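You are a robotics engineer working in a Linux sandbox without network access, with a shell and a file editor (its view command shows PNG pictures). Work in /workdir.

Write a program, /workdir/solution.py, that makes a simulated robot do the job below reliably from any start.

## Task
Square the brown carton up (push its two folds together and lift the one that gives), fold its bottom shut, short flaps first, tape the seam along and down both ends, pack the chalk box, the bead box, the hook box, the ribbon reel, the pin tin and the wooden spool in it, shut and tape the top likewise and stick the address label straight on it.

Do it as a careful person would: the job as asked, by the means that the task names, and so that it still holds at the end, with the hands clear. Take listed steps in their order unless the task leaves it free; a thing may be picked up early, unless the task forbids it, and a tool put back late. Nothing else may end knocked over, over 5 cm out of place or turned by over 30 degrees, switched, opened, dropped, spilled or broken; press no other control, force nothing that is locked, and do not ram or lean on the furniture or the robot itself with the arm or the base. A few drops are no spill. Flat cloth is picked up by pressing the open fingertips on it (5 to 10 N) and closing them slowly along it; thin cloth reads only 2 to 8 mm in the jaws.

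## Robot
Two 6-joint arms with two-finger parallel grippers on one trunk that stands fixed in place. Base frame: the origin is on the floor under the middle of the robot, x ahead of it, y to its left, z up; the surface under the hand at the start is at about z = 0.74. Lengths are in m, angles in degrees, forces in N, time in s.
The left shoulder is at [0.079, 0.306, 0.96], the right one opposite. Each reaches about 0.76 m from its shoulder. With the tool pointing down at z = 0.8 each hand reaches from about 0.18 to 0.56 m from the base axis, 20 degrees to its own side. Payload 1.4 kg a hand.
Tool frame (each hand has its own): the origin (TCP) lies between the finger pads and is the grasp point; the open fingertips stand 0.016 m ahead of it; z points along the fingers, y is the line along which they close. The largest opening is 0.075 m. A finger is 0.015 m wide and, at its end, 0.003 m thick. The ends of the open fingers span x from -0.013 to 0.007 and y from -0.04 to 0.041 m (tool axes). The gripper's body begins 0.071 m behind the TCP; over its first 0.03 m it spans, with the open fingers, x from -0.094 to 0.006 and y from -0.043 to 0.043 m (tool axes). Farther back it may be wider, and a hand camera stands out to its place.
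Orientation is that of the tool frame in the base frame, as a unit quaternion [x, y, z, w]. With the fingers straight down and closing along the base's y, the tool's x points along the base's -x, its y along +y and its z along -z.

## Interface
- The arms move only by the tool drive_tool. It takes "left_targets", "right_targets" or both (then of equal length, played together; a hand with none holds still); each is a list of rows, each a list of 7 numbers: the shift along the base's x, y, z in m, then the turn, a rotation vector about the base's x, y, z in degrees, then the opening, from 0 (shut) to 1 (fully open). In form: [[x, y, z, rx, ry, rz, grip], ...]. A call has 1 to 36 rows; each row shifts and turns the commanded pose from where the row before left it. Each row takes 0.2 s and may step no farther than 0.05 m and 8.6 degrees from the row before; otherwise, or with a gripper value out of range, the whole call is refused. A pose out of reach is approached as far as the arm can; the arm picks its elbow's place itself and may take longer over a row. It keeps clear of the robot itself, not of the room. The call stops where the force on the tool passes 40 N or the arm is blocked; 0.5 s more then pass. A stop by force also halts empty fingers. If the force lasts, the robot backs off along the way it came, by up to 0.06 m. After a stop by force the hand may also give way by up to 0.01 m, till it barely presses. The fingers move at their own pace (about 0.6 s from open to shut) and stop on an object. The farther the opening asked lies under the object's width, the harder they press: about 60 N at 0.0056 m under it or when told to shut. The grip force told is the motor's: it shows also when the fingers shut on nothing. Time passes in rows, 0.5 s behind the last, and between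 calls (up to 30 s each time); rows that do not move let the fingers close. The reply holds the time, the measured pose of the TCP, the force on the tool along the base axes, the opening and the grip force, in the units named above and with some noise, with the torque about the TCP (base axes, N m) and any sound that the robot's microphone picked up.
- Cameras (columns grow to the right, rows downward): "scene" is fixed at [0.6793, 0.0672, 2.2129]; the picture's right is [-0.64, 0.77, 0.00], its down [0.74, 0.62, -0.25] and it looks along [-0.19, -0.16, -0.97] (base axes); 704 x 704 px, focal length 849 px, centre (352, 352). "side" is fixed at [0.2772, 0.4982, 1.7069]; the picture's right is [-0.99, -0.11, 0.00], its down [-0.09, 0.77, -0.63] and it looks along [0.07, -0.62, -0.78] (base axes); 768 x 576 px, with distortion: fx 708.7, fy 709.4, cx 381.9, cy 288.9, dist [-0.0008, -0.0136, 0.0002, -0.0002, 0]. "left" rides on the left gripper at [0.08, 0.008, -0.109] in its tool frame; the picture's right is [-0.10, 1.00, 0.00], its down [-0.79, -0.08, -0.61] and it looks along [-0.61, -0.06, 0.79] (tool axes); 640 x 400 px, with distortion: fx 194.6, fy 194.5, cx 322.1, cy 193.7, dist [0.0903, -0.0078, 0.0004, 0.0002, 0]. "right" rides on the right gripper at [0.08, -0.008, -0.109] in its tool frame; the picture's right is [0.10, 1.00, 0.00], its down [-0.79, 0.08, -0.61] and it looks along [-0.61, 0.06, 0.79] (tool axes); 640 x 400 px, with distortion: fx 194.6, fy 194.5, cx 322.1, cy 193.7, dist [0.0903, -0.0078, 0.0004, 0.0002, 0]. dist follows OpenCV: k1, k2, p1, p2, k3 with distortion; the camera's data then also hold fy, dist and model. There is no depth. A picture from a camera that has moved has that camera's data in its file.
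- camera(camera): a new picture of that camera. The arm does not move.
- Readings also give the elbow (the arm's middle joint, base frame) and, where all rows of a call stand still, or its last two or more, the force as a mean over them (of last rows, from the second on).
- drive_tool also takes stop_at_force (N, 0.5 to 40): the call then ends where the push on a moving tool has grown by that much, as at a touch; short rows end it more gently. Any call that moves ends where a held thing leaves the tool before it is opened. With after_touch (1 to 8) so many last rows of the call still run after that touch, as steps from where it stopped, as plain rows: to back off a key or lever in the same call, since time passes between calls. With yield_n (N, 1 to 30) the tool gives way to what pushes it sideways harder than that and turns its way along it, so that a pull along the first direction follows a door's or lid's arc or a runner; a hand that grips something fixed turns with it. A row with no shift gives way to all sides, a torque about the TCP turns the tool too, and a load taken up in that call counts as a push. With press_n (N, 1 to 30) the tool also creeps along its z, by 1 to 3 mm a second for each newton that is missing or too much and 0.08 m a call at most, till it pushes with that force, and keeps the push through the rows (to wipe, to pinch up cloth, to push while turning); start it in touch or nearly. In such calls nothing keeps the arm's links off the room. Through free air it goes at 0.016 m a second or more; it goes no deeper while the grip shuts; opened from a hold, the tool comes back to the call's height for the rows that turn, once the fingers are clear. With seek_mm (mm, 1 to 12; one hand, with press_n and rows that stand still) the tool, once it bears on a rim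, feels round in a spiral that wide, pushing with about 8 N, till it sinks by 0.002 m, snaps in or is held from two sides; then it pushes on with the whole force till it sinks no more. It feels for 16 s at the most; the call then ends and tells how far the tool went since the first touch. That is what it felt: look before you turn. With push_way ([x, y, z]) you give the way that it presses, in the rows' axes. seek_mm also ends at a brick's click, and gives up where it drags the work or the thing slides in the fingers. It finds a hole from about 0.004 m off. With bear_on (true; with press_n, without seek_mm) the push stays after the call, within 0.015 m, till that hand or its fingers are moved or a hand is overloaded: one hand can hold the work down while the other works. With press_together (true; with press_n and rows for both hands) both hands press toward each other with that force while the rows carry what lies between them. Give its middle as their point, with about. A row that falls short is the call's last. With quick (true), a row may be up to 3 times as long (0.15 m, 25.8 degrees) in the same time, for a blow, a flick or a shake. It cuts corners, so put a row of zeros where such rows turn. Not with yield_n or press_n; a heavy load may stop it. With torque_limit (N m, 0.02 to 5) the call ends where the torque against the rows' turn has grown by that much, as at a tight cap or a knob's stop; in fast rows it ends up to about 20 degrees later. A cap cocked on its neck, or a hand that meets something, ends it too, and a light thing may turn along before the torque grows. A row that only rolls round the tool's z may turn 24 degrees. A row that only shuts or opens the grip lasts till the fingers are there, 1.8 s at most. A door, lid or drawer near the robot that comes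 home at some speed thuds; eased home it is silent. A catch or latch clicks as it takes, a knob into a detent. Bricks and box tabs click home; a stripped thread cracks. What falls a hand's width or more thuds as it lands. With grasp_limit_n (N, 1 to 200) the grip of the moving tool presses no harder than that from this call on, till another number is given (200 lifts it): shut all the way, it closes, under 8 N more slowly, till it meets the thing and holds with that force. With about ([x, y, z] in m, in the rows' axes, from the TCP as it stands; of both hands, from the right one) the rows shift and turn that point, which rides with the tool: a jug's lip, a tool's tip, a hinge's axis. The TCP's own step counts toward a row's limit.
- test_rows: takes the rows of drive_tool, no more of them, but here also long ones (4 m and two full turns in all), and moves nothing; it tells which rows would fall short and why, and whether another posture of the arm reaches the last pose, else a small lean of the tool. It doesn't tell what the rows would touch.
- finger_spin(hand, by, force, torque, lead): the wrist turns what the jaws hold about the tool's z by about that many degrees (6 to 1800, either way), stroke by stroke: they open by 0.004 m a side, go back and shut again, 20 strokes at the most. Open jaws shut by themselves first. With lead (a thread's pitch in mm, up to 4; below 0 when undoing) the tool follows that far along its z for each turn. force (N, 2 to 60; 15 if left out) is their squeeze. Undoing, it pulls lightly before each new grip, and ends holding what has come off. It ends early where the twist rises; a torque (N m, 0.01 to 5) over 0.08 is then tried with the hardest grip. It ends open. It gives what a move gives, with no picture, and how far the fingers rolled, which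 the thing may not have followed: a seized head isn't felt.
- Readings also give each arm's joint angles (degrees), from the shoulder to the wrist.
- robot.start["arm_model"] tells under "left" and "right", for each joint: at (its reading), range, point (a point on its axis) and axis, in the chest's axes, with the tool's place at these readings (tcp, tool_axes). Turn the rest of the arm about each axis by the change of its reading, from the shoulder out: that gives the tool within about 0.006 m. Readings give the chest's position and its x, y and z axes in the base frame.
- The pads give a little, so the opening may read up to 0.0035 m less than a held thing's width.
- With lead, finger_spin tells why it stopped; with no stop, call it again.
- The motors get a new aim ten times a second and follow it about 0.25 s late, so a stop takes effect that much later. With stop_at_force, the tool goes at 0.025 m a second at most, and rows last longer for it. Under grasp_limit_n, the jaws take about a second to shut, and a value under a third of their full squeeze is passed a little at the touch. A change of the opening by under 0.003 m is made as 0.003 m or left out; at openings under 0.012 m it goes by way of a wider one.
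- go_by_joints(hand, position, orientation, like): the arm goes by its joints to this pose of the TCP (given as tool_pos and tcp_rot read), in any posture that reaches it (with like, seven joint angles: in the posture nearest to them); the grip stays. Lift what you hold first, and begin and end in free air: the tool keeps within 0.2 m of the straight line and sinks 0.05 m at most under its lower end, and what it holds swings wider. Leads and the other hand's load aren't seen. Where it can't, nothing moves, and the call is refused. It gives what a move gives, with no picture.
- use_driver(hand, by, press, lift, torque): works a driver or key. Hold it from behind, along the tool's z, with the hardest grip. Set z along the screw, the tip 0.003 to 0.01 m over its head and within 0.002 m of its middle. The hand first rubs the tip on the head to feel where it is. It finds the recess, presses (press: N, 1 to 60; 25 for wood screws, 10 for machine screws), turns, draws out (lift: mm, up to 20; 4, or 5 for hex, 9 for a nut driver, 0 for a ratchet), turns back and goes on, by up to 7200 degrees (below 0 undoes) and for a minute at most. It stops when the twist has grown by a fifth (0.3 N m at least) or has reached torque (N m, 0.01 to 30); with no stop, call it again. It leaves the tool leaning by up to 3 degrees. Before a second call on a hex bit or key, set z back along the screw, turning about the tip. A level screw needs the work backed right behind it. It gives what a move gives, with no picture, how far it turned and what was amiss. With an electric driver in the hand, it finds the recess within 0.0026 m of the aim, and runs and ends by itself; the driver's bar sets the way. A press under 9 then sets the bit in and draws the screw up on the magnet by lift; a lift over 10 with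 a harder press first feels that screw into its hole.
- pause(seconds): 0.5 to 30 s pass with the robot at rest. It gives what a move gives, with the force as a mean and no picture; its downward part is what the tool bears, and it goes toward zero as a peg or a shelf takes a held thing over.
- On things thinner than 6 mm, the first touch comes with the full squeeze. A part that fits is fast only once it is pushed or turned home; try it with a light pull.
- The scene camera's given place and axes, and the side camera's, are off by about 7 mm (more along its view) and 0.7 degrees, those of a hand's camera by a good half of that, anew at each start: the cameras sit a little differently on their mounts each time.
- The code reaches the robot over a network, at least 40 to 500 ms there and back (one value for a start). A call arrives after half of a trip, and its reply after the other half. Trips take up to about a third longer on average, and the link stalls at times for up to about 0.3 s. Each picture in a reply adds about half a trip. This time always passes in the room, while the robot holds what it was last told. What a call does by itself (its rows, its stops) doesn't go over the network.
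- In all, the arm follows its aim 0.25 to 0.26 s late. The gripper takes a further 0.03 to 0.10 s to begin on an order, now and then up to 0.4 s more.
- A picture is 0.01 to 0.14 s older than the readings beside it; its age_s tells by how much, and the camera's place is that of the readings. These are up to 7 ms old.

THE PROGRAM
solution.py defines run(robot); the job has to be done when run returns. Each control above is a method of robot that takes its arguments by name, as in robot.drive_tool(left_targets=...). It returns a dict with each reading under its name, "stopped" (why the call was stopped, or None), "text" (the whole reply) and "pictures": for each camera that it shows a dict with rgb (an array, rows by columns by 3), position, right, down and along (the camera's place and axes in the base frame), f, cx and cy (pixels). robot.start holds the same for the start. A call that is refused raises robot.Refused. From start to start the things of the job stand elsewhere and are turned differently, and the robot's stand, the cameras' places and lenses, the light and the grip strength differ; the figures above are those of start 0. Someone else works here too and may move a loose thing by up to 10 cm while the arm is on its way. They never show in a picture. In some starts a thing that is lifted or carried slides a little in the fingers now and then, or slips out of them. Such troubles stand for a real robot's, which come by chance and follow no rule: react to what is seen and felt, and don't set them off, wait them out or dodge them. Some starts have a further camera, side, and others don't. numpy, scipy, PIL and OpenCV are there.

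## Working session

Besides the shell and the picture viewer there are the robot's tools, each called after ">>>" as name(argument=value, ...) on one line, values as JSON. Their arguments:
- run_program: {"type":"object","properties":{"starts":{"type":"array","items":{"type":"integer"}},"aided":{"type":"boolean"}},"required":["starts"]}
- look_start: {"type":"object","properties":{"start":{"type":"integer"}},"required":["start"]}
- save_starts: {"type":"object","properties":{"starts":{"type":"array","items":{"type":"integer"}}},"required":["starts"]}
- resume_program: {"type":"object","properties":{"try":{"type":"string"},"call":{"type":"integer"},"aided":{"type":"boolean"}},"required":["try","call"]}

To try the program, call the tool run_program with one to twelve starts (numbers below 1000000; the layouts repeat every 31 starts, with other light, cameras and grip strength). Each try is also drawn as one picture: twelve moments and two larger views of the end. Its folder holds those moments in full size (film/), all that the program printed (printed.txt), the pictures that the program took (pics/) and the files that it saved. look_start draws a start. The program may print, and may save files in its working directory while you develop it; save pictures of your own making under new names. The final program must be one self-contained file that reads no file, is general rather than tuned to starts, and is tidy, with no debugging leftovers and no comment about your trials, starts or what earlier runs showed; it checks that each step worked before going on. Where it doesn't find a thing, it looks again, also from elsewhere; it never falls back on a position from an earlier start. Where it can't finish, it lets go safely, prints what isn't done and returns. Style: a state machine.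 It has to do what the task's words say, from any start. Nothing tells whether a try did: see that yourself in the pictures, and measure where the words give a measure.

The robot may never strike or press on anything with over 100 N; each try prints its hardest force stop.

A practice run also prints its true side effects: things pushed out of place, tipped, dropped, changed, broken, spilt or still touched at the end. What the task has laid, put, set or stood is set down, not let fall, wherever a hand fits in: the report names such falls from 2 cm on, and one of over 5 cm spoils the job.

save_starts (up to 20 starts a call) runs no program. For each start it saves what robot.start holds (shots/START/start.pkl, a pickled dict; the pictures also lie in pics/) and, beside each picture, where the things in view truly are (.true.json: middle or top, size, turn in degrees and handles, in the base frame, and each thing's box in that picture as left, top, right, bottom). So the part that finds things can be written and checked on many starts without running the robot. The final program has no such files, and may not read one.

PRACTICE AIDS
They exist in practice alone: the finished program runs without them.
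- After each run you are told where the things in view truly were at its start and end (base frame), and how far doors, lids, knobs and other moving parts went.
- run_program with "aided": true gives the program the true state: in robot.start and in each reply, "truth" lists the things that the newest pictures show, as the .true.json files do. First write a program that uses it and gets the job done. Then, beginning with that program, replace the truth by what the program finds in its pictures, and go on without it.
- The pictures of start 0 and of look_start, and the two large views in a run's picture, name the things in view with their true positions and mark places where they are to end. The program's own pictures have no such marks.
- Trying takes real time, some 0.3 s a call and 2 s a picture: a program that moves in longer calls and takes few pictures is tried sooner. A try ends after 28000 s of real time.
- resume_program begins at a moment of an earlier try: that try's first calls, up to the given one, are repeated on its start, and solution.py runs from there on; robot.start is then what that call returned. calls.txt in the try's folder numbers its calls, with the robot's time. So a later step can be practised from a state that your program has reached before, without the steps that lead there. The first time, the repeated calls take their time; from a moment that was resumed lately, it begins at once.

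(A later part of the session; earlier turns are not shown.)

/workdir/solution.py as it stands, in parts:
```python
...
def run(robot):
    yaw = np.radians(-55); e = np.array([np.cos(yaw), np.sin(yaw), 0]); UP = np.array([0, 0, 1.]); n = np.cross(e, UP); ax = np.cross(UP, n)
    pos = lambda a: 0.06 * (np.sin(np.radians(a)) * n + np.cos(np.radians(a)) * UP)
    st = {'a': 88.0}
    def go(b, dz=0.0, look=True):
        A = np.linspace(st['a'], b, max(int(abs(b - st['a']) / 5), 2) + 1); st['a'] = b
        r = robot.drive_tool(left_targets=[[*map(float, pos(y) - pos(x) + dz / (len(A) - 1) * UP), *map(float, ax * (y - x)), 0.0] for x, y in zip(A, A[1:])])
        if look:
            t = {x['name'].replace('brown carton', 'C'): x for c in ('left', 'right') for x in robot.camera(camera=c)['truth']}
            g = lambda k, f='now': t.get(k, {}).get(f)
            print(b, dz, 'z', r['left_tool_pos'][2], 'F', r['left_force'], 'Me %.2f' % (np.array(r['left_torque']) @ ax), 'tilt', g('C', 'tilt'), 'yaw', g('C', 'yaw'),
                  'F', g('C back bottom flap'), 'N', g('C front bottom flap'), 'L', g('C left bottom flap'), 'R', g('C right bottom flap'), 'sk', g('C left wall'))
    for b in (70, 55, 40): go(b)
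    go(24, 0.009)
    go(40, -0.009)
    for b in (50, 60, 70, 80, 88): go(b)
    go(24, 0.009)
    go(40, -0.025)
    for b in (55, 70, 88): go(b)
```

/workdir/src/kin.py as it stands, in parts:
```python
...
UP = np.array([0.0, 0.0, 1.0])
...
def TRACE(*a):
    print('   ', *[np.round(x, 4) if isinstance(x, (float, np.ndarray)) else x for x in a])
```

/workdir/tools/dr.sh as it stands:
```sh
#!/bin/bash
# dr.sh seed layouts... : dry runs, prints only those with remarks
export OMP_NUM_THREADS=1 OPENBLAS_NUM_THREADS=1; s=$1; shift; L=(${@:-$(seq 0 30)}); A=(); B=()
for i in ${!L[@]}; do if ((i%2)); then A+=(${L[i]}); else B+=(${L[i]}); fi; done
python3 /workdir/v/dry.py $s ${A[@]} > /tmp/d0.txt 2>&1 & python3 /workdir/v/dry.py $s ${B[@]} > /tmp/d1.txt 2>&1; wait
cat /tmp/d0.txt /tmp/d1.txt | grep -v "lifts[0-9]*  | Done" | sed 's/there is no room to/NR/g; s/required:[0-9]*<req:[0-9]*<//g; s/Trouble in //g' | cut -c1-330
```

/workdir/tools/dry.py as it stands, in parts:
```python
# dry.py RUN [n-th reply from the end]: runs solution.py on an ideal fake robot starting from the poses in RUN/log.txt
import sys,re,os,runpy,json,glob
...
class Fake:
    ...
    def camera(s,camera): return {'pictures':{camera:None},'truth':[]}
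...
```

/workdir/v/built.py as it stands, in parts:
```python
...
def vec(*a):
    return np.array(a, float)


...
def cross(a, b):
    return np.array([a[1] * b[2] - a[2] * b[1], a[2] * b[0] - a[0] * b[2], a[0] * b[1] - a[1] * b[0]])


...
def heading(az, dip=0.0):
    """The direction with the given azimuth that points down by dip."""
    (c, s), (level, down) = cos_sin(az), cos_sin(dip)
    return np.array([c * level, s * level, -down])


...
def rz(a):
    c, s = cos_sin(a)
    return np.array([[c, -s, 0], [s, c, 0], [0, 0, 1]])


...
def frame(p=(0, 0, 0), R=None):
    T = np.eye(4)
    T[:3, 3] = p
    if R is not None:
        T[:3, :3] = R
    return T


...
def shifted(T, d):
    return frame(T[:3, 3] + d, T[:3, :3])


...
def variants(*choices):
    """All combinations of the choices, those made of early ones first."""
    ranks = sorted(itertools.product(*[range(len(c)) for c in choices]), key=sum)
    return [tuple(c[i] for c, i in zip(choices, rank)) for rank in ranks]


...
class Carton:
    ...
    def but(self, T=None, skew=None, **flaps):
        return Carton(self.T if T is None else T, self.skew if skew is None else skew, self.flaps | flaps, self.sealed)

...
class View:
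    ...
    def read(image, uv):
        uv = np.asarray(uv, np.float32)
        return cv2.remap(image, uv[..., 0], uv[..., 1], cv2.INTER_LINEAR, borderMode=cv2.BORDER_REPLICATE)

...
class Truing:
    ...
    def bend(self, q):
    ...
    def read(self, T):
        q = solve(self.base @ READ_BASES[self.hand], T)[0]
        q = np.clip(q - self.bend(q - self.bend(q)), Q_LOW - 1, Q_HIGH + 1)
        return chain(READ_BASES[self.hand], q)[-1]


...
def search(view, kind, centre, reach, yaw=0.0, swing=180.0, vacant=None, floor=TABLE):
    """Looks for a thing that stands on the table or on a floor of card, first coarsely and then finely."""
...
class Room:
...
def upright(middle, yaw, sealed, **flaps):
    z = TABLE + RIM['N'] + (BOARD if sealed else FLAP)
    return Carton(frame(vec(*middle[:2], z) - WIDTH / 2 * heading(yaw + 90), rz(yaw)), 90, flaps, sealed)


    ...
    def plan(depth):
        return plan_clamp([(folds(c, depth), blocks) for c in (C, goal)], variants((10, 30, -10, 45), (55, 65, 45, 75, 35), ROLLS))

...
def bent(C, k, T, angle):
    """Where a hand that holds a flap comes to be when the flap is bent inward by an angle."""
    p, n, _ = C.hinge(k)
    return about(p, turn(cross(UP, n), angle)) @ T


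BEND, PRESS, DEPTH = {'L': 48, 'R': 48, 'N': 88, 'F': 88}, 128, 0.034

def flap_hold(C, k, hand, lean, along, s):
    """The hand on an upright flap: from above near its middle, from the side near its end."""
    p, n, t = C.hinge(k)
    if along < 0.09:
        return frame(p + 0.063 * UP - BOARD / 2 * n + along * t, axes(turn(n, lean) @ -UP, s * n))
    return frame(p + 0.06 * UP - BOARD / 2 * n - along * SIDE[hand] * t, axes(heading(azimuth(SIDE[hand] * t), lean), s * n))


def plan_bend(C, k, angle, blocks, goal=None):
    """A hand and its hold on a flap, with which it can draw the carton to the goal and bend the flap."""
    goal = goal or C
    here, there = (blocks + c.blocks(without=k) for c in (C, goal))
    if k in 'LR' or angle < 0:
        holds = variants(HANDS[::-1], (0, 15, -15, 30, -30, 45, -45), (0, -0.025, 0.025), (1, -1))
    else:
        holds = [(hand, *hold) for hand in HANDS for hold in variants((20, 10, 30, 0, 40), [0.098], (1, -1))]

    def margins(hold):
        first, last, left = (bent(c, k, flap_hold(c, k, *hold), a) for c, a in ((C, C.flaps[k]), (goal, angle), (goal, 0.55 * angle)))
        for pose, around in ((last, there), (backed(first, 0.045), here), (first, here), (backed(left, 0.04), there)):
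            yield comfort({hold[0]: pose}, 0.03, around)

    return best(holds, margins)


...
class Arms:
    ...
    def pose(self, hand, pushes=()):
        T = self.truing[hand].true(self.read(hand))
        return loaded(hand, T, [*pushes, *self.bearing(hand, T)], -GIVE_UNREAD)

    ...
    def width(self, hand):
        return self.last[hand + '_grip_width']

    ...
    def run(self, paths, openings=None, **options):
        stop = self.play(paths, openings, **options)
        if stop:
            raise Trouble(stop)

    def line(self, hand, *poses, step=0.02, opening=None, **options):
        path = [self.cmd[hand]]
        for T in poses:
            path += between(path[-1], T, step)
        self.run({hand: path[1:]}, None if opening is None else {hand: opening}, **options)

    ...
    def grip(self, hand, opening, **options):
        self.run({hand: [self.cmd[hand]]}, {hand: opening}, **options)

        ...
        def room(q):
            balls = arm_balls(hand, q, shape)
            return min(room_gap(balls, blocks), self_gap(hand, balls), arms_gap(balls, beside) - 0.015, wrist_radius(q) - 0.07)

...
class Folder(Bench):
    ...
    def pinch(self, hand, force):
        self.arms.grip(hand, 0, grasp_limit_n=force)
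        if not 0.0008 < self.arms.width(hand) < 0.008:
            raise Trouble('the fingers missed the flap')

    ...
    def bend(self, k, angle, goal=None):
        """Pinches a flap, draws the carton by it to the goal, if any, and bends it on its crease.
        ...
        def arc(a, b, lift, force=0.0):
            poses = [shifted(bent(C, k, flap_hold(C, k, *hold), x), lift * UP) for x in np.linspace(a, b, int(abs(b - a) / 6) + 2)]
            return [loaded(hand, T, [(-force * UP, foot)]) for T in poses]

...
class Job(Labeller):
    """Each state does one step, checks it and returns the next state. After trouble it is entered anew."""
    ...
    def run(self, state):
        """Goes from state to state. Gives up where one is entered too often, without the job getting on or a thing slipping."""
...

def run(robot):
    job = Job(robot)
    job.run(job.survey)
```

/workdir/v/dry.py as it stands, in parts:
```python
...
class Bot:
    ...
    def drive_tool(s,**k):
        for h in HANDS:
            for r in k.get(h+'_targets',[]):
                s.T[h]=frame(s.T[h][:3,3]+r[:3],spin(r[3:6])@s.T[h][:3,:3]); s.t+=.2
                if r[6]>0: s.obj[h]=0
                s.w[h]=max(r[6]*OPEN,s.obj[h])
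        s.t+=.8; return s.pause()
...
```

```bash
cd /workdir && python3 - <<'X'
s=open('solution.py').read()
s=s[:s.index('    for b in (70, 55, 40)')]+'''    def regrip(lean, out):
        a = np.radians(st['a']); m = np.cos(a) * n - np.sin(a) * UP
        robot.drive_tool(left_targets=[[0, 0, 0, 0, 0, 0, 0.3]])
        robot.drive_tool(left_targets=[[*map(float, -out / 3 * e), *map(float, m * lean / 3), 0.3]] * 3)
        print('regrip', lean, out, robot.drive_tool(left_targets=[[0, 0, 0, 0, 0, 0, 0]], grasp_limit_n=60)['left_grip_width'])
    go(24, 0.009)
    regrip(0, 0)
    go(40, -0.009, False)
    for b in (58, 68): go(b)
    go(24, 0.009)
    regrip(10, 0)
    go(40, -0.009, False)
    for b in (58, 68): go(b)
    go(30, 0.009)
    regrip(-10, 0.005)
    go(40, -0.009, False)
    for b in (58, 68, 88): go(b)
'''
open('solution.py','w').write(s)
X
grep -n "def bend" -A36 src/job2.py | head -50; grep -n "def plan_bend" src/*.py; cat v/dry.py | head -70
```

```text
200:    def bend(self, k, angle, goal=None):
201-        """Pinches a flap, draws the carton by it to the goal, if any, and bends it on its crease.
202-
203-        The hand bears down on an empty carton, which would else tip over rather than bend."""
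204-        arms, C = self.arms, self.carton
205-        hold = self.required(plan_bend(C, k, angle, self.room.blocks(), goal), 'bend a flap')
206-        hand = hold[0]
207-        TRACE('bend', k, hold)
208-        self.go(hand, backed(bent(C, k, flap_hold(C, k, *hold), C.flaps[k]), 0.045), 0.035)
209-        C = self.unmoved(loose(0.004, 1.5, 1.5, 3, 3))
210-        arms.line(hand, bent(C, k, flap_hold(C, k, *hold), C.flaps[k]), step=0.012)
211-        self.pinch(hand, 40 if k in 'LR' else 60)
212-        lift = 0.005 if k in 'LR' else 0.002
213-        arms.shift(hand, lift * UP)
214-        C = C.but(goal.T) if goal else C
215-        foot = C.hinge(k)[0] + WIDTH * C.hinge(k)[1] - SIDE[hand] * 0.06 * C.e
216-
217-        def arc(a, b, lift, force=0.0):
218-            poses = [shifted(bent(C, k, flap_hold(C, k, *hold), x), lift * UP) for x in np.linspace(a, b, int(abs(b - a) / 6) + 2)]
219-            return [loaded(hand, T, [(-force * UP, foot)]) for T in poses]
220-
221-        trial = min(angle, C.flaps[k] + 24)
222-        arms.line(hand, *arc(C.flaps[k], trial, lift), step=0.008)
223-        TRACE('trial', twist(arms.pose(hand) @ inv(arms.cmd[hand]), arms.cmd[hand][:3, 3]), arms.force(hand))
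224-        if arms.pose(hand)[2, 3] - arms.cmd[hand][2, 3] > 0.016:
225-            arms.line(hand, *arc(trial, C.flaps[k], 0), step=0.008)
226-            self.carton = C
227-            raise Trouble('a flap jams')
228-        arms.line(hand, *arc(trial, angle, lift, 3.5 * (angle > 60 and not C.sealed)), step=0.008)
229-        PEEK(self)
230-        arms.line(hand, *arc(angle, 0.53 * angle, 0), step=0.008)
231-        self.carton = C.but(**{k: 0.48 * angle})
232-        self.let_go(hand, 0.028)
233-
234-    def press_short_flaps(self):
235-        """Presses both short flaps down into the carton, each against the other."""
236-        arms, C = self.arms, self.carton
src/plan.py:240:def plan_bend(C, k, angle, blocks, goal=None):
"""kinematic dry run: dry.py [-v] seed layouts..."""
import sys,time,builtins,traceback; sys.path[:0]=['/workdir/src','/workdir/v']
import kin; V='-v' in sys.argv; A=[a for a in sys.argv[1:] if a!='-v']; import os; STRESS=os.environ.get('STRESS','')
NOTES=[]
def TR(*a):
    if V: print('   ',*[np.round(x,3) if isinstance(x,(float,np.ndarray)) else x for x in a])
kin.TRACE=TR
from job import *
import job as J,job2,job3,job4,job5,job1
from rooms import room,flat
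class Bot:
    class Refused(Exception): pass
    def __init__(s): s.T={h:chain(READ_BASES[h],vec(18*SIDE[h],7,103,70,0,0))[-1] for h in HANDS}; s.w=dict.fromkeys(HANDS,.075); s.obj=dict.fromkeys(HANDS,0); s.t=0
    def pause(s,**k):
        r=dict(stopped=None,text='')
        for h in HANDS: r.update({h+'_tool_pos':s.T[h][:3,3],h+'_tcp_rot':Rot.from_matrix(s.T[h][:3,:3]).as_quat(),h+'_grip_width':s.w[h],h+'_force':[0,0,0]})
        return r
    def drive_tool(s,**k):
        for h in HANDS:
            for r in k.get(h+'_targets',[]):
                s.T[h]=frame(s.T[h][:3,3]+r[:3],spin(r[3:6])@s.T[h][:3,:3]); s.t+=.2
                if r[6]>0: s.obj[h]=0
                s.w[h]=max(r[6]*OPEN,s.obj[h])
        s.t+=.8; return s.pause()
class Dry(Job):
    def survey(s):
        s.arms.true_up({h:Truing(h,s.rng.normal(size=23)*(seed>0)) for h in HANDS}); s.room=room(s.lay); s.carton=flat(s.lay); s.gun_home=s.room.seen['tape gun']; s.eyes.scene_eye=vec(.68,.07,2.2)
        s.arms.feel=lambda h,step,trail:(s.arms.shift(h,3*step),s.arms.tip(h)[2]+(0.004 if step[:2].any() else -0.002))[1]
        g=s.arms.grip
        def grip(h,o,**k):
            if o==0: s.arms.robot.obj[h]=s.wide
            g(h,o,**k)
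        s.arms.grip=grip; s.park(); return s.clear_bench
    def locate(s,spread,watchers=HANDS,cameras=(),guesses=()):
        for h in watchers: s.eyes.watch(h,s.carton.middle,.16,s.around()) or NOTES.append('nowatch')
        if len(guesses)==2 and guesses[1].f[2]<-0.08 and abs(guesses[1].w[2])>.5: s.carton=guesses[1]
        elif watchers: d=np.zeros(11); d[[0,1,5]]=s.rng.normal(size=3)*(.004,.004,1.2)*(seed>0); s.carton=s.carton.nudged(d)
        if s.carton.flaps['N']==88: s.carton=s.carton.but(**SHUT)
        return s.carton
    def review(s): pass
    def open_up(s,push): Job.open_up(s,push); s.carton=s.carton.but(skew=72)
    def note(s,*a): pass
    def approach(s,h,n,hover,o): s.go(h,hover(s.room.seen[n]),o); s.wide=0.021 if 'gun' in n else s.wide; return s.room.seen[n]
    def pinch(s,h,f): s.wide=.0035; Job.pinch(s,h,f)
    def lift_item(s,n,take): s.wide=girth(s.room.seen[n].kind,take[1]); s.lifts+=1; Job.lift_item(s,n,take)
    def strips(s): return [5]
    def peel(s): s.wide=0; Job.peel(s)
    def views_of_label(s,p): yield type('V',(),dict(camera=''))
    def find_label(s): return label_place(s.carton)
job5.search_hanging=lambda v,L:(1,np.eye(4))
rq=Job.required
def req(j,plan,what):
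    if plan[0]<(0.5 if STRESS else 4) and (what!='take an item' or STRESS): NOTES.append('%s %.0f'%(what,plan[0]))
    return rq(j,plan,what)
Job.required=req
builtins.PEEK=lambda *a:None
builtins.BLAME=lambda: print('     at','<'.join('%s:%d'%(f.name,f.lineno) for f in traceback.extract_tb(sys.exc_info()[2])[:1:-1]))
def CP(j,st):
    t=time.process_time(); 
    if t-j.t>12: NOTES.append('cpu %s %.0f'%(j.st,t-j.t))
    j.t,j.st=t,st.__name__; V and print('==',st.__name__)
builtins.CHECKPOINT=CP
class Stress(Dry):
    def jolt(s,big=0.06):
        if 'c' not in STRESS or s.carton.w[2]<0.99 and abs(s.carton.f[2])<0.99: return
        size=(.03,.03,12) if s.rng.random()<big else (.006,.006,2.5)
        for _ in range(20):
            C=s.carton; d=s.rng.normal(size=3)*size; C=C.but(shifted(about(C.middle,rz(d[2]))@C.T,vec(*d[:2],0)))
            if free_room(C,s.room,s.room.blocks())>-7: s.carton=C; size[2]>5 and NOTES.append('JOLT '+s.st); break
    def raise_up(s,g): Job.raise_up(s,g); s.jolt()
```

>>> resume_program(try="129_start199", call=244, aided=true)

```text
start 199: the program ran to its end; ended at 390 s after 42 calls; force stops 0; side effects: np carton back bottom is still touched; np carton is still touched; picture: runs/132_start199/film.png
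truly, at the start (base frame, m): brown carton middle [0.478, -0.051, 0.742], turned -93.0 degrees; chalk box middle [0.445, 0.13, 0.752], turned 64.0 degrees; brown carton inside top [0.433, -0.048, 0.818], turned -93.0 degrees; bead box middle [0.318, 0.271, 0.757], turned -11.0 degrees; hook box middle [0.529, 0.133, 0.75], turned -121.0 degrees; ribbon reel middle [0.405, 0.274, 0.754], turned -13.0 degrees; pin tin middle [0.368, 0.158, 0.753], turned 74.0 degrees; wooden spool middle [0.616, 0.264, 0.76], turned 104.0 degrees; address label middle [0.648, 0.136, 0.815], turned -81.0 degrees; spool rod middle [0.424, 0.354, 0.794], turned -94.0 degrees; cone holder middle [0.331, 0.356, 0.757], turned -94.0 degrees; spool rod middle [0.466, 0.351, 0.794], turned -94.0 degrees; brown carton front bottom flap middle [0.389, -0.046, 0.742], turned to 0.0 degrees (shut 90.0, open 0.0); brown carton left bottom flap middle [0.395, -0.011, 0.748], turned to 0.0 degrees (shut 90.0, open 0.0); spool rod middle [0.508, 0.348, 0.794], turned -94.0 degrees; cone holder middle [0.335, 0.416, 0.757], turned -94.0 degrees
truly, at the end (base frame, m): brown carton middle [0.397, -0.282, 0.872], turned -59.0 degrees; chalk box middle [0.445, 0.13, 0.752], turned 64.0 degrees; brown carton inside top [0.458, -0.243, 0.924], turned -59.0 degrees; bead box middle [0.318, 0.271, 0.757], turned -11.0 degrees; hook box middle [0.529, 0.133, 0.75], turned -121.0 degrees; ribbon reel middle [0.405, 0.274, 0.754], turned -13.0 degrees; pin tin middle [0.368, 0.158, 0.753], turned 74.0 degrees; wooden spool middle [0.616, 0.264, 0.76], turned 104.0 degrees; address label middle [0.648, 0.136, 0.815], turned -81.0 degrees; brown carton left bottom flap middle [0.42, -0.181, 0.923], turned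 to 88.8 degrees (shut 90.0, open 0.0); brown carton left wall middle [0.407, -0.148, 0.874], turned to 88.5 degrees (shut 90.0, open 0.0); brown carton back bottom flap middle [0.492, -0.226, 0.941], turned to 79.8 degrees (shut 90.0, open 0.0); brown carton back wall middle [0.53, -0.206, 0.887], turned to 91.5 degrees (shut 90.0, open 0.0); brown carton front bottom flap middle [0.41, -0.269, 0.953], turned to 41.6 degrees (shut 90.0, open 0.0); brown carton left top flap middle [0.418, -0.15, 0.79], turned to 5.1 degrees (shut 90.0, open 0.0); brown carton right bottom flap middle [0.497, -0.307, 0.93], turned to 89.3 degrees (shut 90.0, open 0.0)
truly, parts that move: brown carton front bottom flap turns from 90 (shut) to 0 (open) degrees: 0 at the start, 0 to 42.3 on the way, 41.6 at the end; brown carton left bottom flap turns from 90 (shut) to 0 (open) degrees: 0 at the start, 0 to 88.8 on the way, 88.8 at the end; brown carton left wall turns from 90 (shut) to 0 (open) degrees: 88.3 at the start, 88.3 to 91.2 on the way, 88.5 at the end; brown carton back bottom flap turns from 90 (shut) to 0 (open) degrees: 52.1 at the start, 25.3 to 79.8 on the way, 79.8 at the end; brown carton back wall turns from 90 (shut) to 0 (open) degrees: 91.7 at the start, 88.8 to 91.7 on the way, 91.5 at the end; brown carton right bottom flap turns from 90 (shut) to 0 (open) degrees: 88.4 at the start, 85.7 to 89.3 on the way, 89.3 at the end; brown carton left top flap turns from 90 (shut) to 0 (open) degrees: 5 at the start, 5 to 5.1 on the way, 5.1 at the end
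24 0.009 z 0.9895 F [-0.9, 0.6, 0.4] Me 0.11 tilt 90 yaw -53.0 F 26.6 N 42.0 L 87.0 R 87.5 sk 91.2
regrip 0 0 0.0026
58 0.0 z 0.9681 F [-2.1, 2.5, 12.1] Me -1.23 tilt 85 yaw -59.0 F 51.0 N 41.7 L 87.0 R 87.5 sk 89.3
68 0.0 z 0.976 F [-4.9, 1.2, 15.2] Me -1.68 tilt 78 yaw -59.0 F 50.9 N 42.1 L 87.3 R 87.8 sk 88.9
24 0.009 z 0.9815 F [-0.4, -0.1, -0.8] Me -0.01 tilt 90 yaw -57.0 F 25.3 N 41.9 L 87.0 R 85.8 sk 89.1
regrip 10 0 0.0027
58 0.0 z 0.9545 F [-0.4, 0.3, 3.7] Me -0.20 tilt 90 yaw -58.0 F 57.8 N 41.6 L 87.2 R 88.2 sk 88.9
68 0.0 z 0.9457 F [0.6, 0.4, 2.7] Me -0.21 tilt 90 yaw -58.0 F 67.9 N 41.6 L 87.7 R 88.8 sk 88.5
30 0.009 z 0.9724 F [0.2, -0.4, 0.4] Me 0.02 tilt 90 yaw -58.0 F 31.4 N 41.6 L 87.0 R 86.0 sk 89.1
regrip -10 0.005 0.0027
58 0.0 z 0.9512 F [-0.2, -0.1, 3.1] Me -0.11 tilt 90 yaw -58.0 F 58.5 N 41.6 L 87.1 R 88.1 sk 89.1
68 0.0 z 0.944 F [0.9, 2.3, 4.4] Me -0.19 tilt 90 yaw -58.0 F 68.1 N 41.6 L 87.8 R 88.8 sk 88.7
88 0.0 z 0.9418 F [-4.1, 2.6, 10.9] Me -1.36 tilt 84 yaw -59.0 F 79.8 N 41.6 L 88.8 R 89.3 sk 88.5
```

```bash
cd /workdir && python3 - <<'X'
def sub(f,a,b):
    s=open(f).read(); assert s.count(a)==1,(f,a); open(f,'w').write(s.replace(a,b))
sub('src/plan.py','''def plan_bend(C, k, angle, blocks, goal=None):''','''def passes_corner(C, k):
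    """Whether a hand that bends this flap has to get the back of a finger past the corner of the other long flap."""
    return k in 'NF' and C.flaps['N' if k == 'F' else 'F'] > 20


def plan_bend(C, k, angle, blocks, goal=None):''')
sub('src/plan.py','''        holds = [(hand, *hold) for hand in HANDS for hold in variants((20, 10, 30, 0, 40), [0.098], (1, -1))]''',
'''        holds = [(hand, lean, 0.098 + 0.00025 * lean * passes_corner(C, k), s)
                 for hand in HANDS for lean, s in variants((20, 10, 30, 0, 40), (1, -1))]''')
sub('src/plan.py','''BEND, PRESS, DEPTH = {'L': 48, 'R': 48, 'N': 88, 'F': 88}, 128, 0.034''','''BEND, PAST_CORNER, PRESS, DEPTH = {'L': 48, 'R': 48, 'N': 88, 'F': 88}, 66, 128, 0.034''')
sub('src/job2.py','''        trial = min(angle, C.flaps[k] + 24)
''','''        def rise(a):
            """How far the hand is above where it belongs at an angle. A carton that tilts lifts it."""
            return arms.pose(hand)[2, 3] - arc(a, a, lift)[0][2, 3]

        trial, bearing_down = min(angle, C.flaps[k] + 24), 3.5 * (angle > 60 and not C.sealed)
''')
sub('src/job2.py','''        if arms.pose(hand)[2, 3] - arms.cmd[hand][2, 3] > 0.016:
''','''        reached, level = trial, rise(trial)
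        if level > 0.016:
''')
sub('src/job2.py','''        arms.line(hand, *arc(trial, angle, lift, 3.5 * (angle > 60 and not C.sealed)), step=0.008)
        PEEK(self)
        arms.line(hand, *arc(angle, 0.53 * angle, 0), step=0.008)
        self.carton = C.but(**{k: 0.48 * angle})
''','''        if passes_corner(C, k) and trial + 15 < PAST_CORNER < angle:
            arms.line(hand, *arc(trial, PAST_CORNER, lift, bearing_down), step=0.008)
            TRACE('corner', level, rise(PAST_CORNER))
            if rise(PAST_CORNER) < level + 0.012:
                reached = PAST_CORNER
            else:
                # A finger has caught on that corner: the flap is taken anew, nearer to its end.
                arms.line(hand, *arc(PAST_CORNER, trial, 0), step=0.008)
                arms.grip(hand, 0.022)
                hold = (*hold[:2], hold[2] + 0.005, hold[3])
                arms.line(hand, *arc(trial, trial, 0))
                self.pinch(hand, 60)
        arms.line(hand, *arc(reached, angle, lift, bearing_down), step=0.008)
        PEEK(self)
        arms.line(hand, *arc(angle, 0.53 * angle, 0), step=0.008)
        still_tilted = angle > 60 and rise(0.53 * angle) > level + 0.012
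        if still_tilted:
            arms.line(hand, *arc(0.53 * angle, 0.25 * angle, 0), step=0.008)
        self.carton = C.but(**{k: (0.25 if still_tilted else 0.48) * angle})
''')
X
python3 tools/build.py && diff bak/solution126.py v/built.py; python3 - <<'X'
import glob,pickle,re,numpy as np
o=[]
for d in sorted(glob.glob('/workdir/runs/1[012]*/log.txt')):
    L=[l for l in open(d) if re.search(r' bend:\d+<fold_long',l)]
    if len(L)%5: continue
    z=[float(re.search(r'\[.*?, .*?, (.*?)\]',l)[1]) for l in L]
    for i in range(0,len(z),5): o.append((round(1000*(z[i+4]-z[i+2]+0.0136)),d.split('/')[-2],i//5))
o.sort(); print(len(o),o[0],o[len(o)//2],o[-6:])
X
time tools/dr.sh 1 13 0 14 19 22 27; cat /tmp/d0.txt /tmp/d1.txt | cut -c1-150
```

```text
/workdir/v/built.py 3454 lines; longest 161
1336c1336
< BEND, PRESS, DEPTH = {'L': 48, 'R': 48, 'N': 88, 'F': 88}, 128, 0.034
---
> BEND, PAST_CORNER, PRESS, DEPTH = {'L': 48, 'R': 48, 'N': 88, 'F': 88}, 66, 128, 0.034
1346a1347,1351
> def passes_corner(C, k):
>     """Whether a hand that bends this flap has to get the back of a finger past the corner of the other long flap."""
>     return k in 'NF' and C.flaps['N' if k == 'F' else 'F'] > 20
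> 
> 
1354c1359,1360
<         holds = [(hand, *hold) for hand in HANDS for hold in variants((20, 10, 30, 0, 40), [0.098], (1, -1))]
---
>         holds = [(hand, lean, 0.098 + 0.00025 * lean * passes_corner(C, k), s)
>                  for hand in HANDS for lean, s in variants((20, 10, 30, 0, 40), (1, -1))]
2688c2694,2698
<         trial = min(angle, C.flaps[k] + 24)
---
>         def rise(a):
>             """How far the hand is above where it belongs at an angle. A carton that tilts lifts it."""
>             return arms.pose(hand)[2, 3] - arc(a, a, lift)[0][2, 3]
> 
>         trial, bearing_down = min(angle, C.flaps[k] + 24), 3.5 * (angle > 60 and not C.sealed)
2690c2700,2701
<         if arms.pose(hand)[2, 3] - arms.cmd[hand][2, 3] > 0.016:
---
>         reached, level = trial, rise(trial)
>         if level > 0.016:
2694c2705,2716
<         arms.line(hand, *arc(trial, angle, lift, 3.5 * (angle > 60 and not C.sealed)), step=0.008)
---
>         if passes_corner(C, k) and trial + 15 < PAST_CORNER < angle:
>             arms.line(hand, *arc(trial, PAST_CORNER, lift, bearing_down), step=0.008)
>             if rise(PAST_CORNER) < level + 0.012:
>                 reached = PAST_CORNER
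>             else:
>                 # A finger has caught on that corner: the flap is taken anew, nearer to its end.
>                 arms.line(hand, *arc(PAST_CORNER, trial, 0), step=0.008)
>                 arms.grip(hand, 0.022)
>                 hold = (*hold[:2], hold[2] + 0.005, hold[3])
>                 arms.line(hand, *arc(trial, trial, 0))
>                 self.pinch(hand, 60)
>         arms.line(hand, *arc(reached, angle, lift, bearing_down), step=0.008)
2696c2718,2721
<         self.carton = C.but(**{k: 0.48 * angle})
---
>         still_tilted = angle > 60 and rise(0.53 * angle) > level + 0.012
>         if still_tilted:
>             arms.line(hand, *arc(0.53 * angle, 0.25 * angle, 0), step=0.008)
>         self.carton = C.but(**{k: (0.25 if still_tilted else 0.48) * angle})
222 (-11, '101_start43', 0) (-5, '108_start81', 2) [(-1, '113_start141', 3), (-1, '113_start145', 3), (-1, '122_start162', 3), (0, '101_start43', 3), (0, '107_start77', 3), (0, '122_start158', 3)]
13 t1404 cpu20 lifts12 hold the carton 3 | Done.
0 t1329 cpu18 lifts11  | Done.
19 t1334 cpu18 lifts10  | Done.
27 t1381 cpu39 lifts10  | Done.
13 t1404 cpu20 lifts12 hold the carton 3 | Done.
14 t1383 cpu18 lifts11  | Done.
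22 t1320 cpu20 lifts11  | Done.
real	1m15.812s
user	2m13.668s
sys	0m0.120s
```

```bash
cd /workdir && cp v/built.py bak/solution134.py && python3 - <<'X'
s=open('v/built.py').read()
s=s[:s.rindex('def run(robot):')]+'''def run(robot):
    global plan_bend
    e = heading(-55); n = np.cross(e, UP); ax = np.cross(UP, n)
    pos = lambda a: 0.06 * (np.sin(np.radians(a)) * n + np.cos(np.radians(a)) * UP)
    A = np.linspace(88, 24, 13)
    robot.drive_tool(left_targets=[[*map(float, pos(y) - pos(x) + 0.009 / 12 * UP), *map(float, ax * (y - x)), 0.0] for x, y in zip(A, A[1:])])
    robot.drive_tool(left_targets=[[0, 0, 0, 0, 0, 0, 0.4]])
    job = Job(robot); arms = job.arms
    def truth(what):
        t = {x['name'].replace('brown carton', 'C'): x for x in robot.camera(camera='left')['truth']}
        g = lambda k, f='now': t.get(k, {}).get(f)
        print(what, 'z %.4f cmd %.4f' % (arms.pose('left')[2, 3], arms.cmd['left'][2, 3]), 'w', arms.width('left'), 'tilt', g('C', 'tilt'), 'yaw', g('C', 'yaw'), 'F', g('C back bottom flap'))
        return t
    t = truth('start'); C = upright(vec(0.5, -0.2, 0), t['C']['yaw'], False, N=42, F=24, L=87, R=87)
    C = job.carton = C.but(shifted(C.T, (arms.pose('left') - bent(C, 'F', flap_hold(C, 'F', 'left', 20, 0.098, -1), 24))[:3, 3]))
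    offset = C.T[:3, 3] - t['C']['centre']
    job.room.blocks = lambda *a: []
    job.unmoved = lambda s: job.carton
    line = arms.line
    job.go = lambda h, T, o: line(h, T, opening=o)
    def logged(*a, **k):
        line(*a, **k); truth('line')
    arms.line = logged
    for along in (0.088, 0.097):
        print('== along', along)
        plan_bend = lambda *a: (9, ('left', 20, along, -1))
        job.bend('F', 88)
        t = truth('done')
        job.carton = C.but(frame(t['C']['centre'] + offset, rz(t['C']['yaw'])), F=t['C back bottom flap']['now'])
'''
open('solution.py','w').write(s)
X
```

```text
(no output)
```

>>> resume_program(try="129_start199", call=244, aided=true)

```text
start 199: the program crashed; ended at 363 s after 4 calls; force stops 0; side effects: none; picture: runs/133_start199/film.png
truly, at the start (base frame, m): brown carton middle [0.478, -0.051, 0.742], turned -93.0 degrees; chalk box middle [0.445, 0.13, 0.752], turned 64.0 degrees; brown carton inside top [0.433, -0.048, 0.818], turned -93.0 degrees; bead box middle [0.318, 0.271, 0.757], turned -11.0 degrees; hook box middle [0.529, 0.133, 0.75], turned -121.0 degrees; ribbon reel middle [0.405, 0.274, 0.754], turned -13.0 degrees; pin tin middle [0.368, 0.158, 0.753], turned 74.0 degrees; wooden spool middle [0.616, 0.264, 0.76], turned 104.0 degrees; address label middle [0.648, 0.136, 0.815], turned -81.0 degrees; spool rod middle [0.424, 0.354, 0.794], turned -94.0 degrees; cone holder middle [0.331, 0.356, 0.757], turned -94.0 degrees; spool rod middle [0.466, 0.351, 0.794], turned -94.0 degrees; brown carton front bottom flap middle [0.389, -0.046, 0.742], turned to 0.0 degrees (shut 90.0, open 0.0); brown carton left bottom flap middle [0.395, -0.011, 0.748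], turned to 0.0 degrees (shut 90.0, open 0.0); spool rod middle [0.508, 0.348, 0.794], turned -94.0 degrees; cone holder middle [0.335, 0.416, 0.757], turned -94.0 degrees
truly, at the end (base frame, m): brown carton middle [0.423, -0.266, 0.866], turned -53.0 degrees; chalk box middle [0.445, 0.13, 0.752], turned 64.0 degrees; brown carton inside top [0.484, -0.219, 0.911], turned -53.0 degrees; bead box middle [0.318, 0.271, 0.757], turned -11.0 degrees; hook box middle [0.529, 0.133, 0.75], turned -121.0 degrees; ribbon reel middle [0.405, 0.274, 0.754], turned -13.0 degrees; pin tin middle [0.368, 0.158, 0.753], turned 74.0 degrees; wooden spool middle [0.616, 0.264, 0.76], turned 104.0 degrees; address label middle [0.648, 0.136, 0.815], turned -81.0 degrees; brown carton left bottom flap middle [0.439, -0.161, 0.915], turned to 87.0 degrees (shut 90.0, open 0.0); brown carton back bottom flap middle [0.533, -0.184, 0.951], turned to 25.9 degrees (shut 90.0, open 0.0); brown carton left wall middle [0.417, -0.131, 0.866], turned to 89.1 degrees (shut 90.0, open 0.0); brown carton front bottom flap middle [0.443, -0.25, 0.946], turned to 41.9 degrees (shut 90.0, open 0.0); brown carton back wall middle [0.546, -0.174, 0.866], turned to 90.9 degrees (shut 90.0, open 0.0); brown carton right bottom flap middle [0.53, -0.278, 0.916], turned to 85.9 degrees (shut 90.0, open 0.0); brown carton left top flap middle [0.419, -0.133, 0.782], turned to 5.1 degrees (shut 90.0, open 0.0)
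truly, parts that move: brown carton front bottom flap turns from 90 (shut) to 0 (open) degrees: 0 at the start, 0 to 42.3 on the way, 41.9 at the end; brown carton left bottom flap turns from 90 (shut) to 0 (open) degrees: 0 at the start, 0 to 87.9 on the way, 87 at the end; brown carton left wall turns from 90 (shut) to 0 (open) degrees: 88.3 at the start, 88.3 to 91.2 on the way, 89.1 at the end; brown carton back bottom flap turns from 90 (shut) to 0 (open) degrees: 52.1 at the start, 25.9 to 52.1 on the way, 25.9 at the end; brown carton back wall turns from 90 (shut) to 0 (open) degrees: 91.7 at the start, 88.8 to 91.7 on the way, 90.9 at the end; brown carton right bottom flap turns from 90 (shut) to 0 (open) degrees: 88.4 at the start, 85.9 to 88.4 on the way, 85.9 at the end; brown carton left top flap turns from 90 (shut) to 0 (open) degrees: 5 at the start, 5 to 5.1 on the way, 5.1 at the end
start z 0.9714 cmd 0.9714 w 0.0298 tilt 90 yaw -53.0 F 25.9
== along 0.088
Traceback (most recent call last):
  File "solution.py", line 3478, in run
    job.bend('F', 88)
    ~~~~~~~~^^^^^^^^^
  File "solution.py", line 2681, in bend
    self.go(hand, backed(bent(C, k, flap_hold(C, k, *hold), C.flaps[k]), 0.045), 0.035)
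    ~~~~~~~^^^^^^^^^^^^^^^^^^^^^^^^^^^^^^^^^^^^^^^^^^^^^^^^^^^^^^^^^^^^^^^^^^^^^^^^^^^^
  File "solution.py", line 3471, in <lambda>
    job.go = lambda h, T, o: line(h, T, opening=o)
                             ~~~~^^^^^^^^^^^^^^^^^
  File "solution.py", line 2117, in line
    self.run({hand: path[1:]}, None if opening is None else {hand: opening}, **options)
    ~~~~~~~~^^^^^^^^^^^^^^^^^^^^^^^^^^^^^^^^^^^^^^^^^^^^^^^^^^^^^^^^^^^^^^^^^^^^^^^^^^^
  File "solution.py", line 2109, in run
    stop = self.play(paths, openings, **options)
  File "solution.py", line 2089, in play
    was, goal = aims[-1], {h: self.aim(h, p[min(i, len(p) - 1)]) for h, p in paths.items()}
                              ~~~~~~~~^^^^^^^^^^^^^^^^^^^^^^^^^^
  File "solution.py", line 2059, in aim
    return self.truing[hand].read(loaded(hand, T, self.bearing(hand, T)))
                                  ~~~~~~^^^^^^^^^^^^^^^^^^^^^^^^^^^^^^^^
  File "solution.py", line 232, in loaded
    q = reach(hand, T)
  File "solution.py", line 201, in reach
    raise Trouble('a pose is out of the reach of the %s arm' % hand)
<run_path>.Trouble: a pose is out of the reach of the left arm
```

```bash
cd /workdir && cp bak/solution134.py solution.py && python3 -c "import ast;ast.parse(open('solution.py').read())" && diff bak/solution126.py bak/solution134.py; ls | head -50; nproc
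```

```text
1336c1336
< BEND, PRESS, DEPTH = {'L': 48, 'R': 48, 'N': 88, 'F': 88}, 128, 0.034
---
> BEND, PAST_CORNER, PRESS, DEPTH = {'L': 48, 'R': 48, 'N': 88, 'F': 88}, 66, 128, 0.034
1346a1347,1351
> def passes_corner(C, k):
>     """Whether a hand that bends this flap has to get the back of a finger past the corner of the other long flap."""
>     return k in 'NF' and C.flaps['N' if k == 'F' else 'F'] > 20
> 
> 
1354c1359,1360
<         holds = [(hand, *hold) for hand in HANDS for hold in variants((20, 10, 30, 0, 40), [0.098], (1, -1))]
---
>         holds = [(hand, lean, 0.098 + 0.00025 * lean * passes_corner(C, k), s)
>                  for hand in HANDS for lean, s in variants((20, 10, 30, 0, 40), (1, -1))]
2688c2694,2698
<         trial = min(angle, C.flaps[k] + 24)
---
>         def rise(a):
>             """How far the hand is above where it belongs at an angle. A carton that tilts lifts it."""
>             return arms.pose(hand)[2, 3] - arc(a, a, lift)[0][2, 3]
> 
>         trial, bearing_down = min(angle, C.flaps[k] + 24), 3.5 * (angle > 60 and not C.sealed)
2690c2700,2701
<         if arms.pose(hand)[2, 3] - arms.cmd[hand][2, 3] > 0.016:
---
>         reached, level = trial, rise(trial)
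>         if level > 0.016:
2694c2705,2716
<         arms.line(hand, *arc(trial, angle, lift, 3.5 * (angle > 60 and not C.sealed)), step=0.008)
---
>         if passes_corner(C, k) and trial + 15 < PAST_CORNER < angle:
>             arms.line(hand, *arc(trial, PAST_CORNER, lift, bearing_down), step=0.008)
>             if rise(PAST_CORNER) < level + 0.012:
>                 reached = PAST_CORNER
>             else:
>                 # A finger has caught on that corner: the flap is taken anew, nearer to its end.
>                 arms.line(hand, *arc(PAST_CORNER, trial, 0), step=0.008)
>                 arms.grip(hand, 0.022)
>                 hold = (*hold[:2], hold[2] + 0.005, hold[3])
>                 arms.line(hand, *arc(trial, trial, 0))
>                 self.pinch(hand, 60)
>         arms.line(hand, *arc(reached, angle, lift, bearing_down), step=0.008)
2696c2718,2721
<         self.carton = C.but(**{k: 0.48 * angle})
---
>         still_tilted = angle > 60 and rise(0.53 * angle) > level + 0.012
>         if still_tilted:
>             arms.line(hand, *arc(0.53 * angle, 0.25 * angle, 0), step=0.008)
>         self.carton = C.but(**{k: (0.25 if still_tilted else 0.48) * angle})
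__pycache__
bak
pics
runs
shots
solution.py
src
start0
tools
v
2
```

```bash
cd /workdir && ls -ld --time-style=full-iso runs/12[6-9]* runs/13* | awk '{print $6,$7,$9}' | cut -c1-19,30-; for d in runs/128_* runs/129_*; do echo $d $(find $d -type f -printf '%TT\n' | sort | sed -n '1p;$p' | cut -c1-8); done
```

```text
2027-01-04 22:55:08 runs/126_start174
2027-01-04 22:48:40 runs/126_start175
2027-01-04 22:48:16 runs/126_start176
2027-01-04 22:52:25 runs/126_start177
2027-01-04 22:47:27 runs/126_start178
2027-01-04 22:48:43 runs/126_start179
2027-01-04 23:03:41 runs/126_start180
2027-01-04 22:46:49 runs/126_start181
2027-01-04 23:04:16 runs/126_start182
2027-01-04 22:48:17 runs/126_start183
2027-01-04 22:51:19 runs/126_start184
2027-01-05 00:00:16 runs/127_start179
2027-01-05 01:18:07 runs/128_start185
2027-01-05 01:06:53 runs/128_start186
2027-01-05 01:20:38 runs/128_start187
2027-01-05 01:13:39 runs/128_start188
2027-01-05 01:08:47 runs/128_start189
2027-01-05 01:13:31 runs/128_start190
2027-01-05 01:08:18 runs/128_start191
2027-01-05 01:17:50 runs/128_start192
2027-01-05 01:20:54 runs/128_start193
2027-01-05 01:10:04 runs/128_start194
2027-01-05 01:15:56 runs/128_start195
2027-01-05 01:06:56 runs/128_start196
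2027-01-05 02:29:01 runs/129_start197
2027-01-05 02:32:19 runs/129_start198
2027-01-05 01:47:14 runs/129_start199
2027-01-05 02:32:16 runs/129_start200
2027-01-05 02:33:27 runs/129_start201
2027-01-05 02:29:36 runs/129_start202
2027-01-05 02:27:02 runs/129_start203
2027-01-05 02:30:03 runs/129_start204
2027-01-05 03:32:16 runs/130_start199
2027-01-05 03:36:33 runs/131_start199
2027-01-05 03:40:07 runs/132_start199
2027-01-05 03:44:14 runs/133_start199
runs/128_start185 00:00:00 01:17:08
runs/128_start186 00:00:00 01:05:52
runs/128_start187 00:00:00 01:19:34
runs/128_start188 00:00:00 01:12:41
runs/128_start189 00:00:00 01:07:48
runs/128_start190 00:00:00 01:12:31
runs/128_start191 00:00:00 01:07:17
runs/128_start192 00:00:00 01:16:46
runs/128_start193 00:00:00 01:19:52
runs/128_start194 00:00:00 01:09:02
runs/128_start195 00:00:00 01:14:54
runs/128_start196 00:00:00 01:05:57
runs/129_start197 00:00:00 02:27:57
runs/129_start198 00:00:00 02:31:15
runs/129_start199 00:00:00 01:46:47
runs/129_start200 00:00:00 02:31:08
runs/129_start201 00:00:00 02:32:23
runs/129_start202 00:00:00 02:28:33
runs/129_start203 00:00:00 02:26:05
runs/129_start204 00:00:00 02:29:13
```

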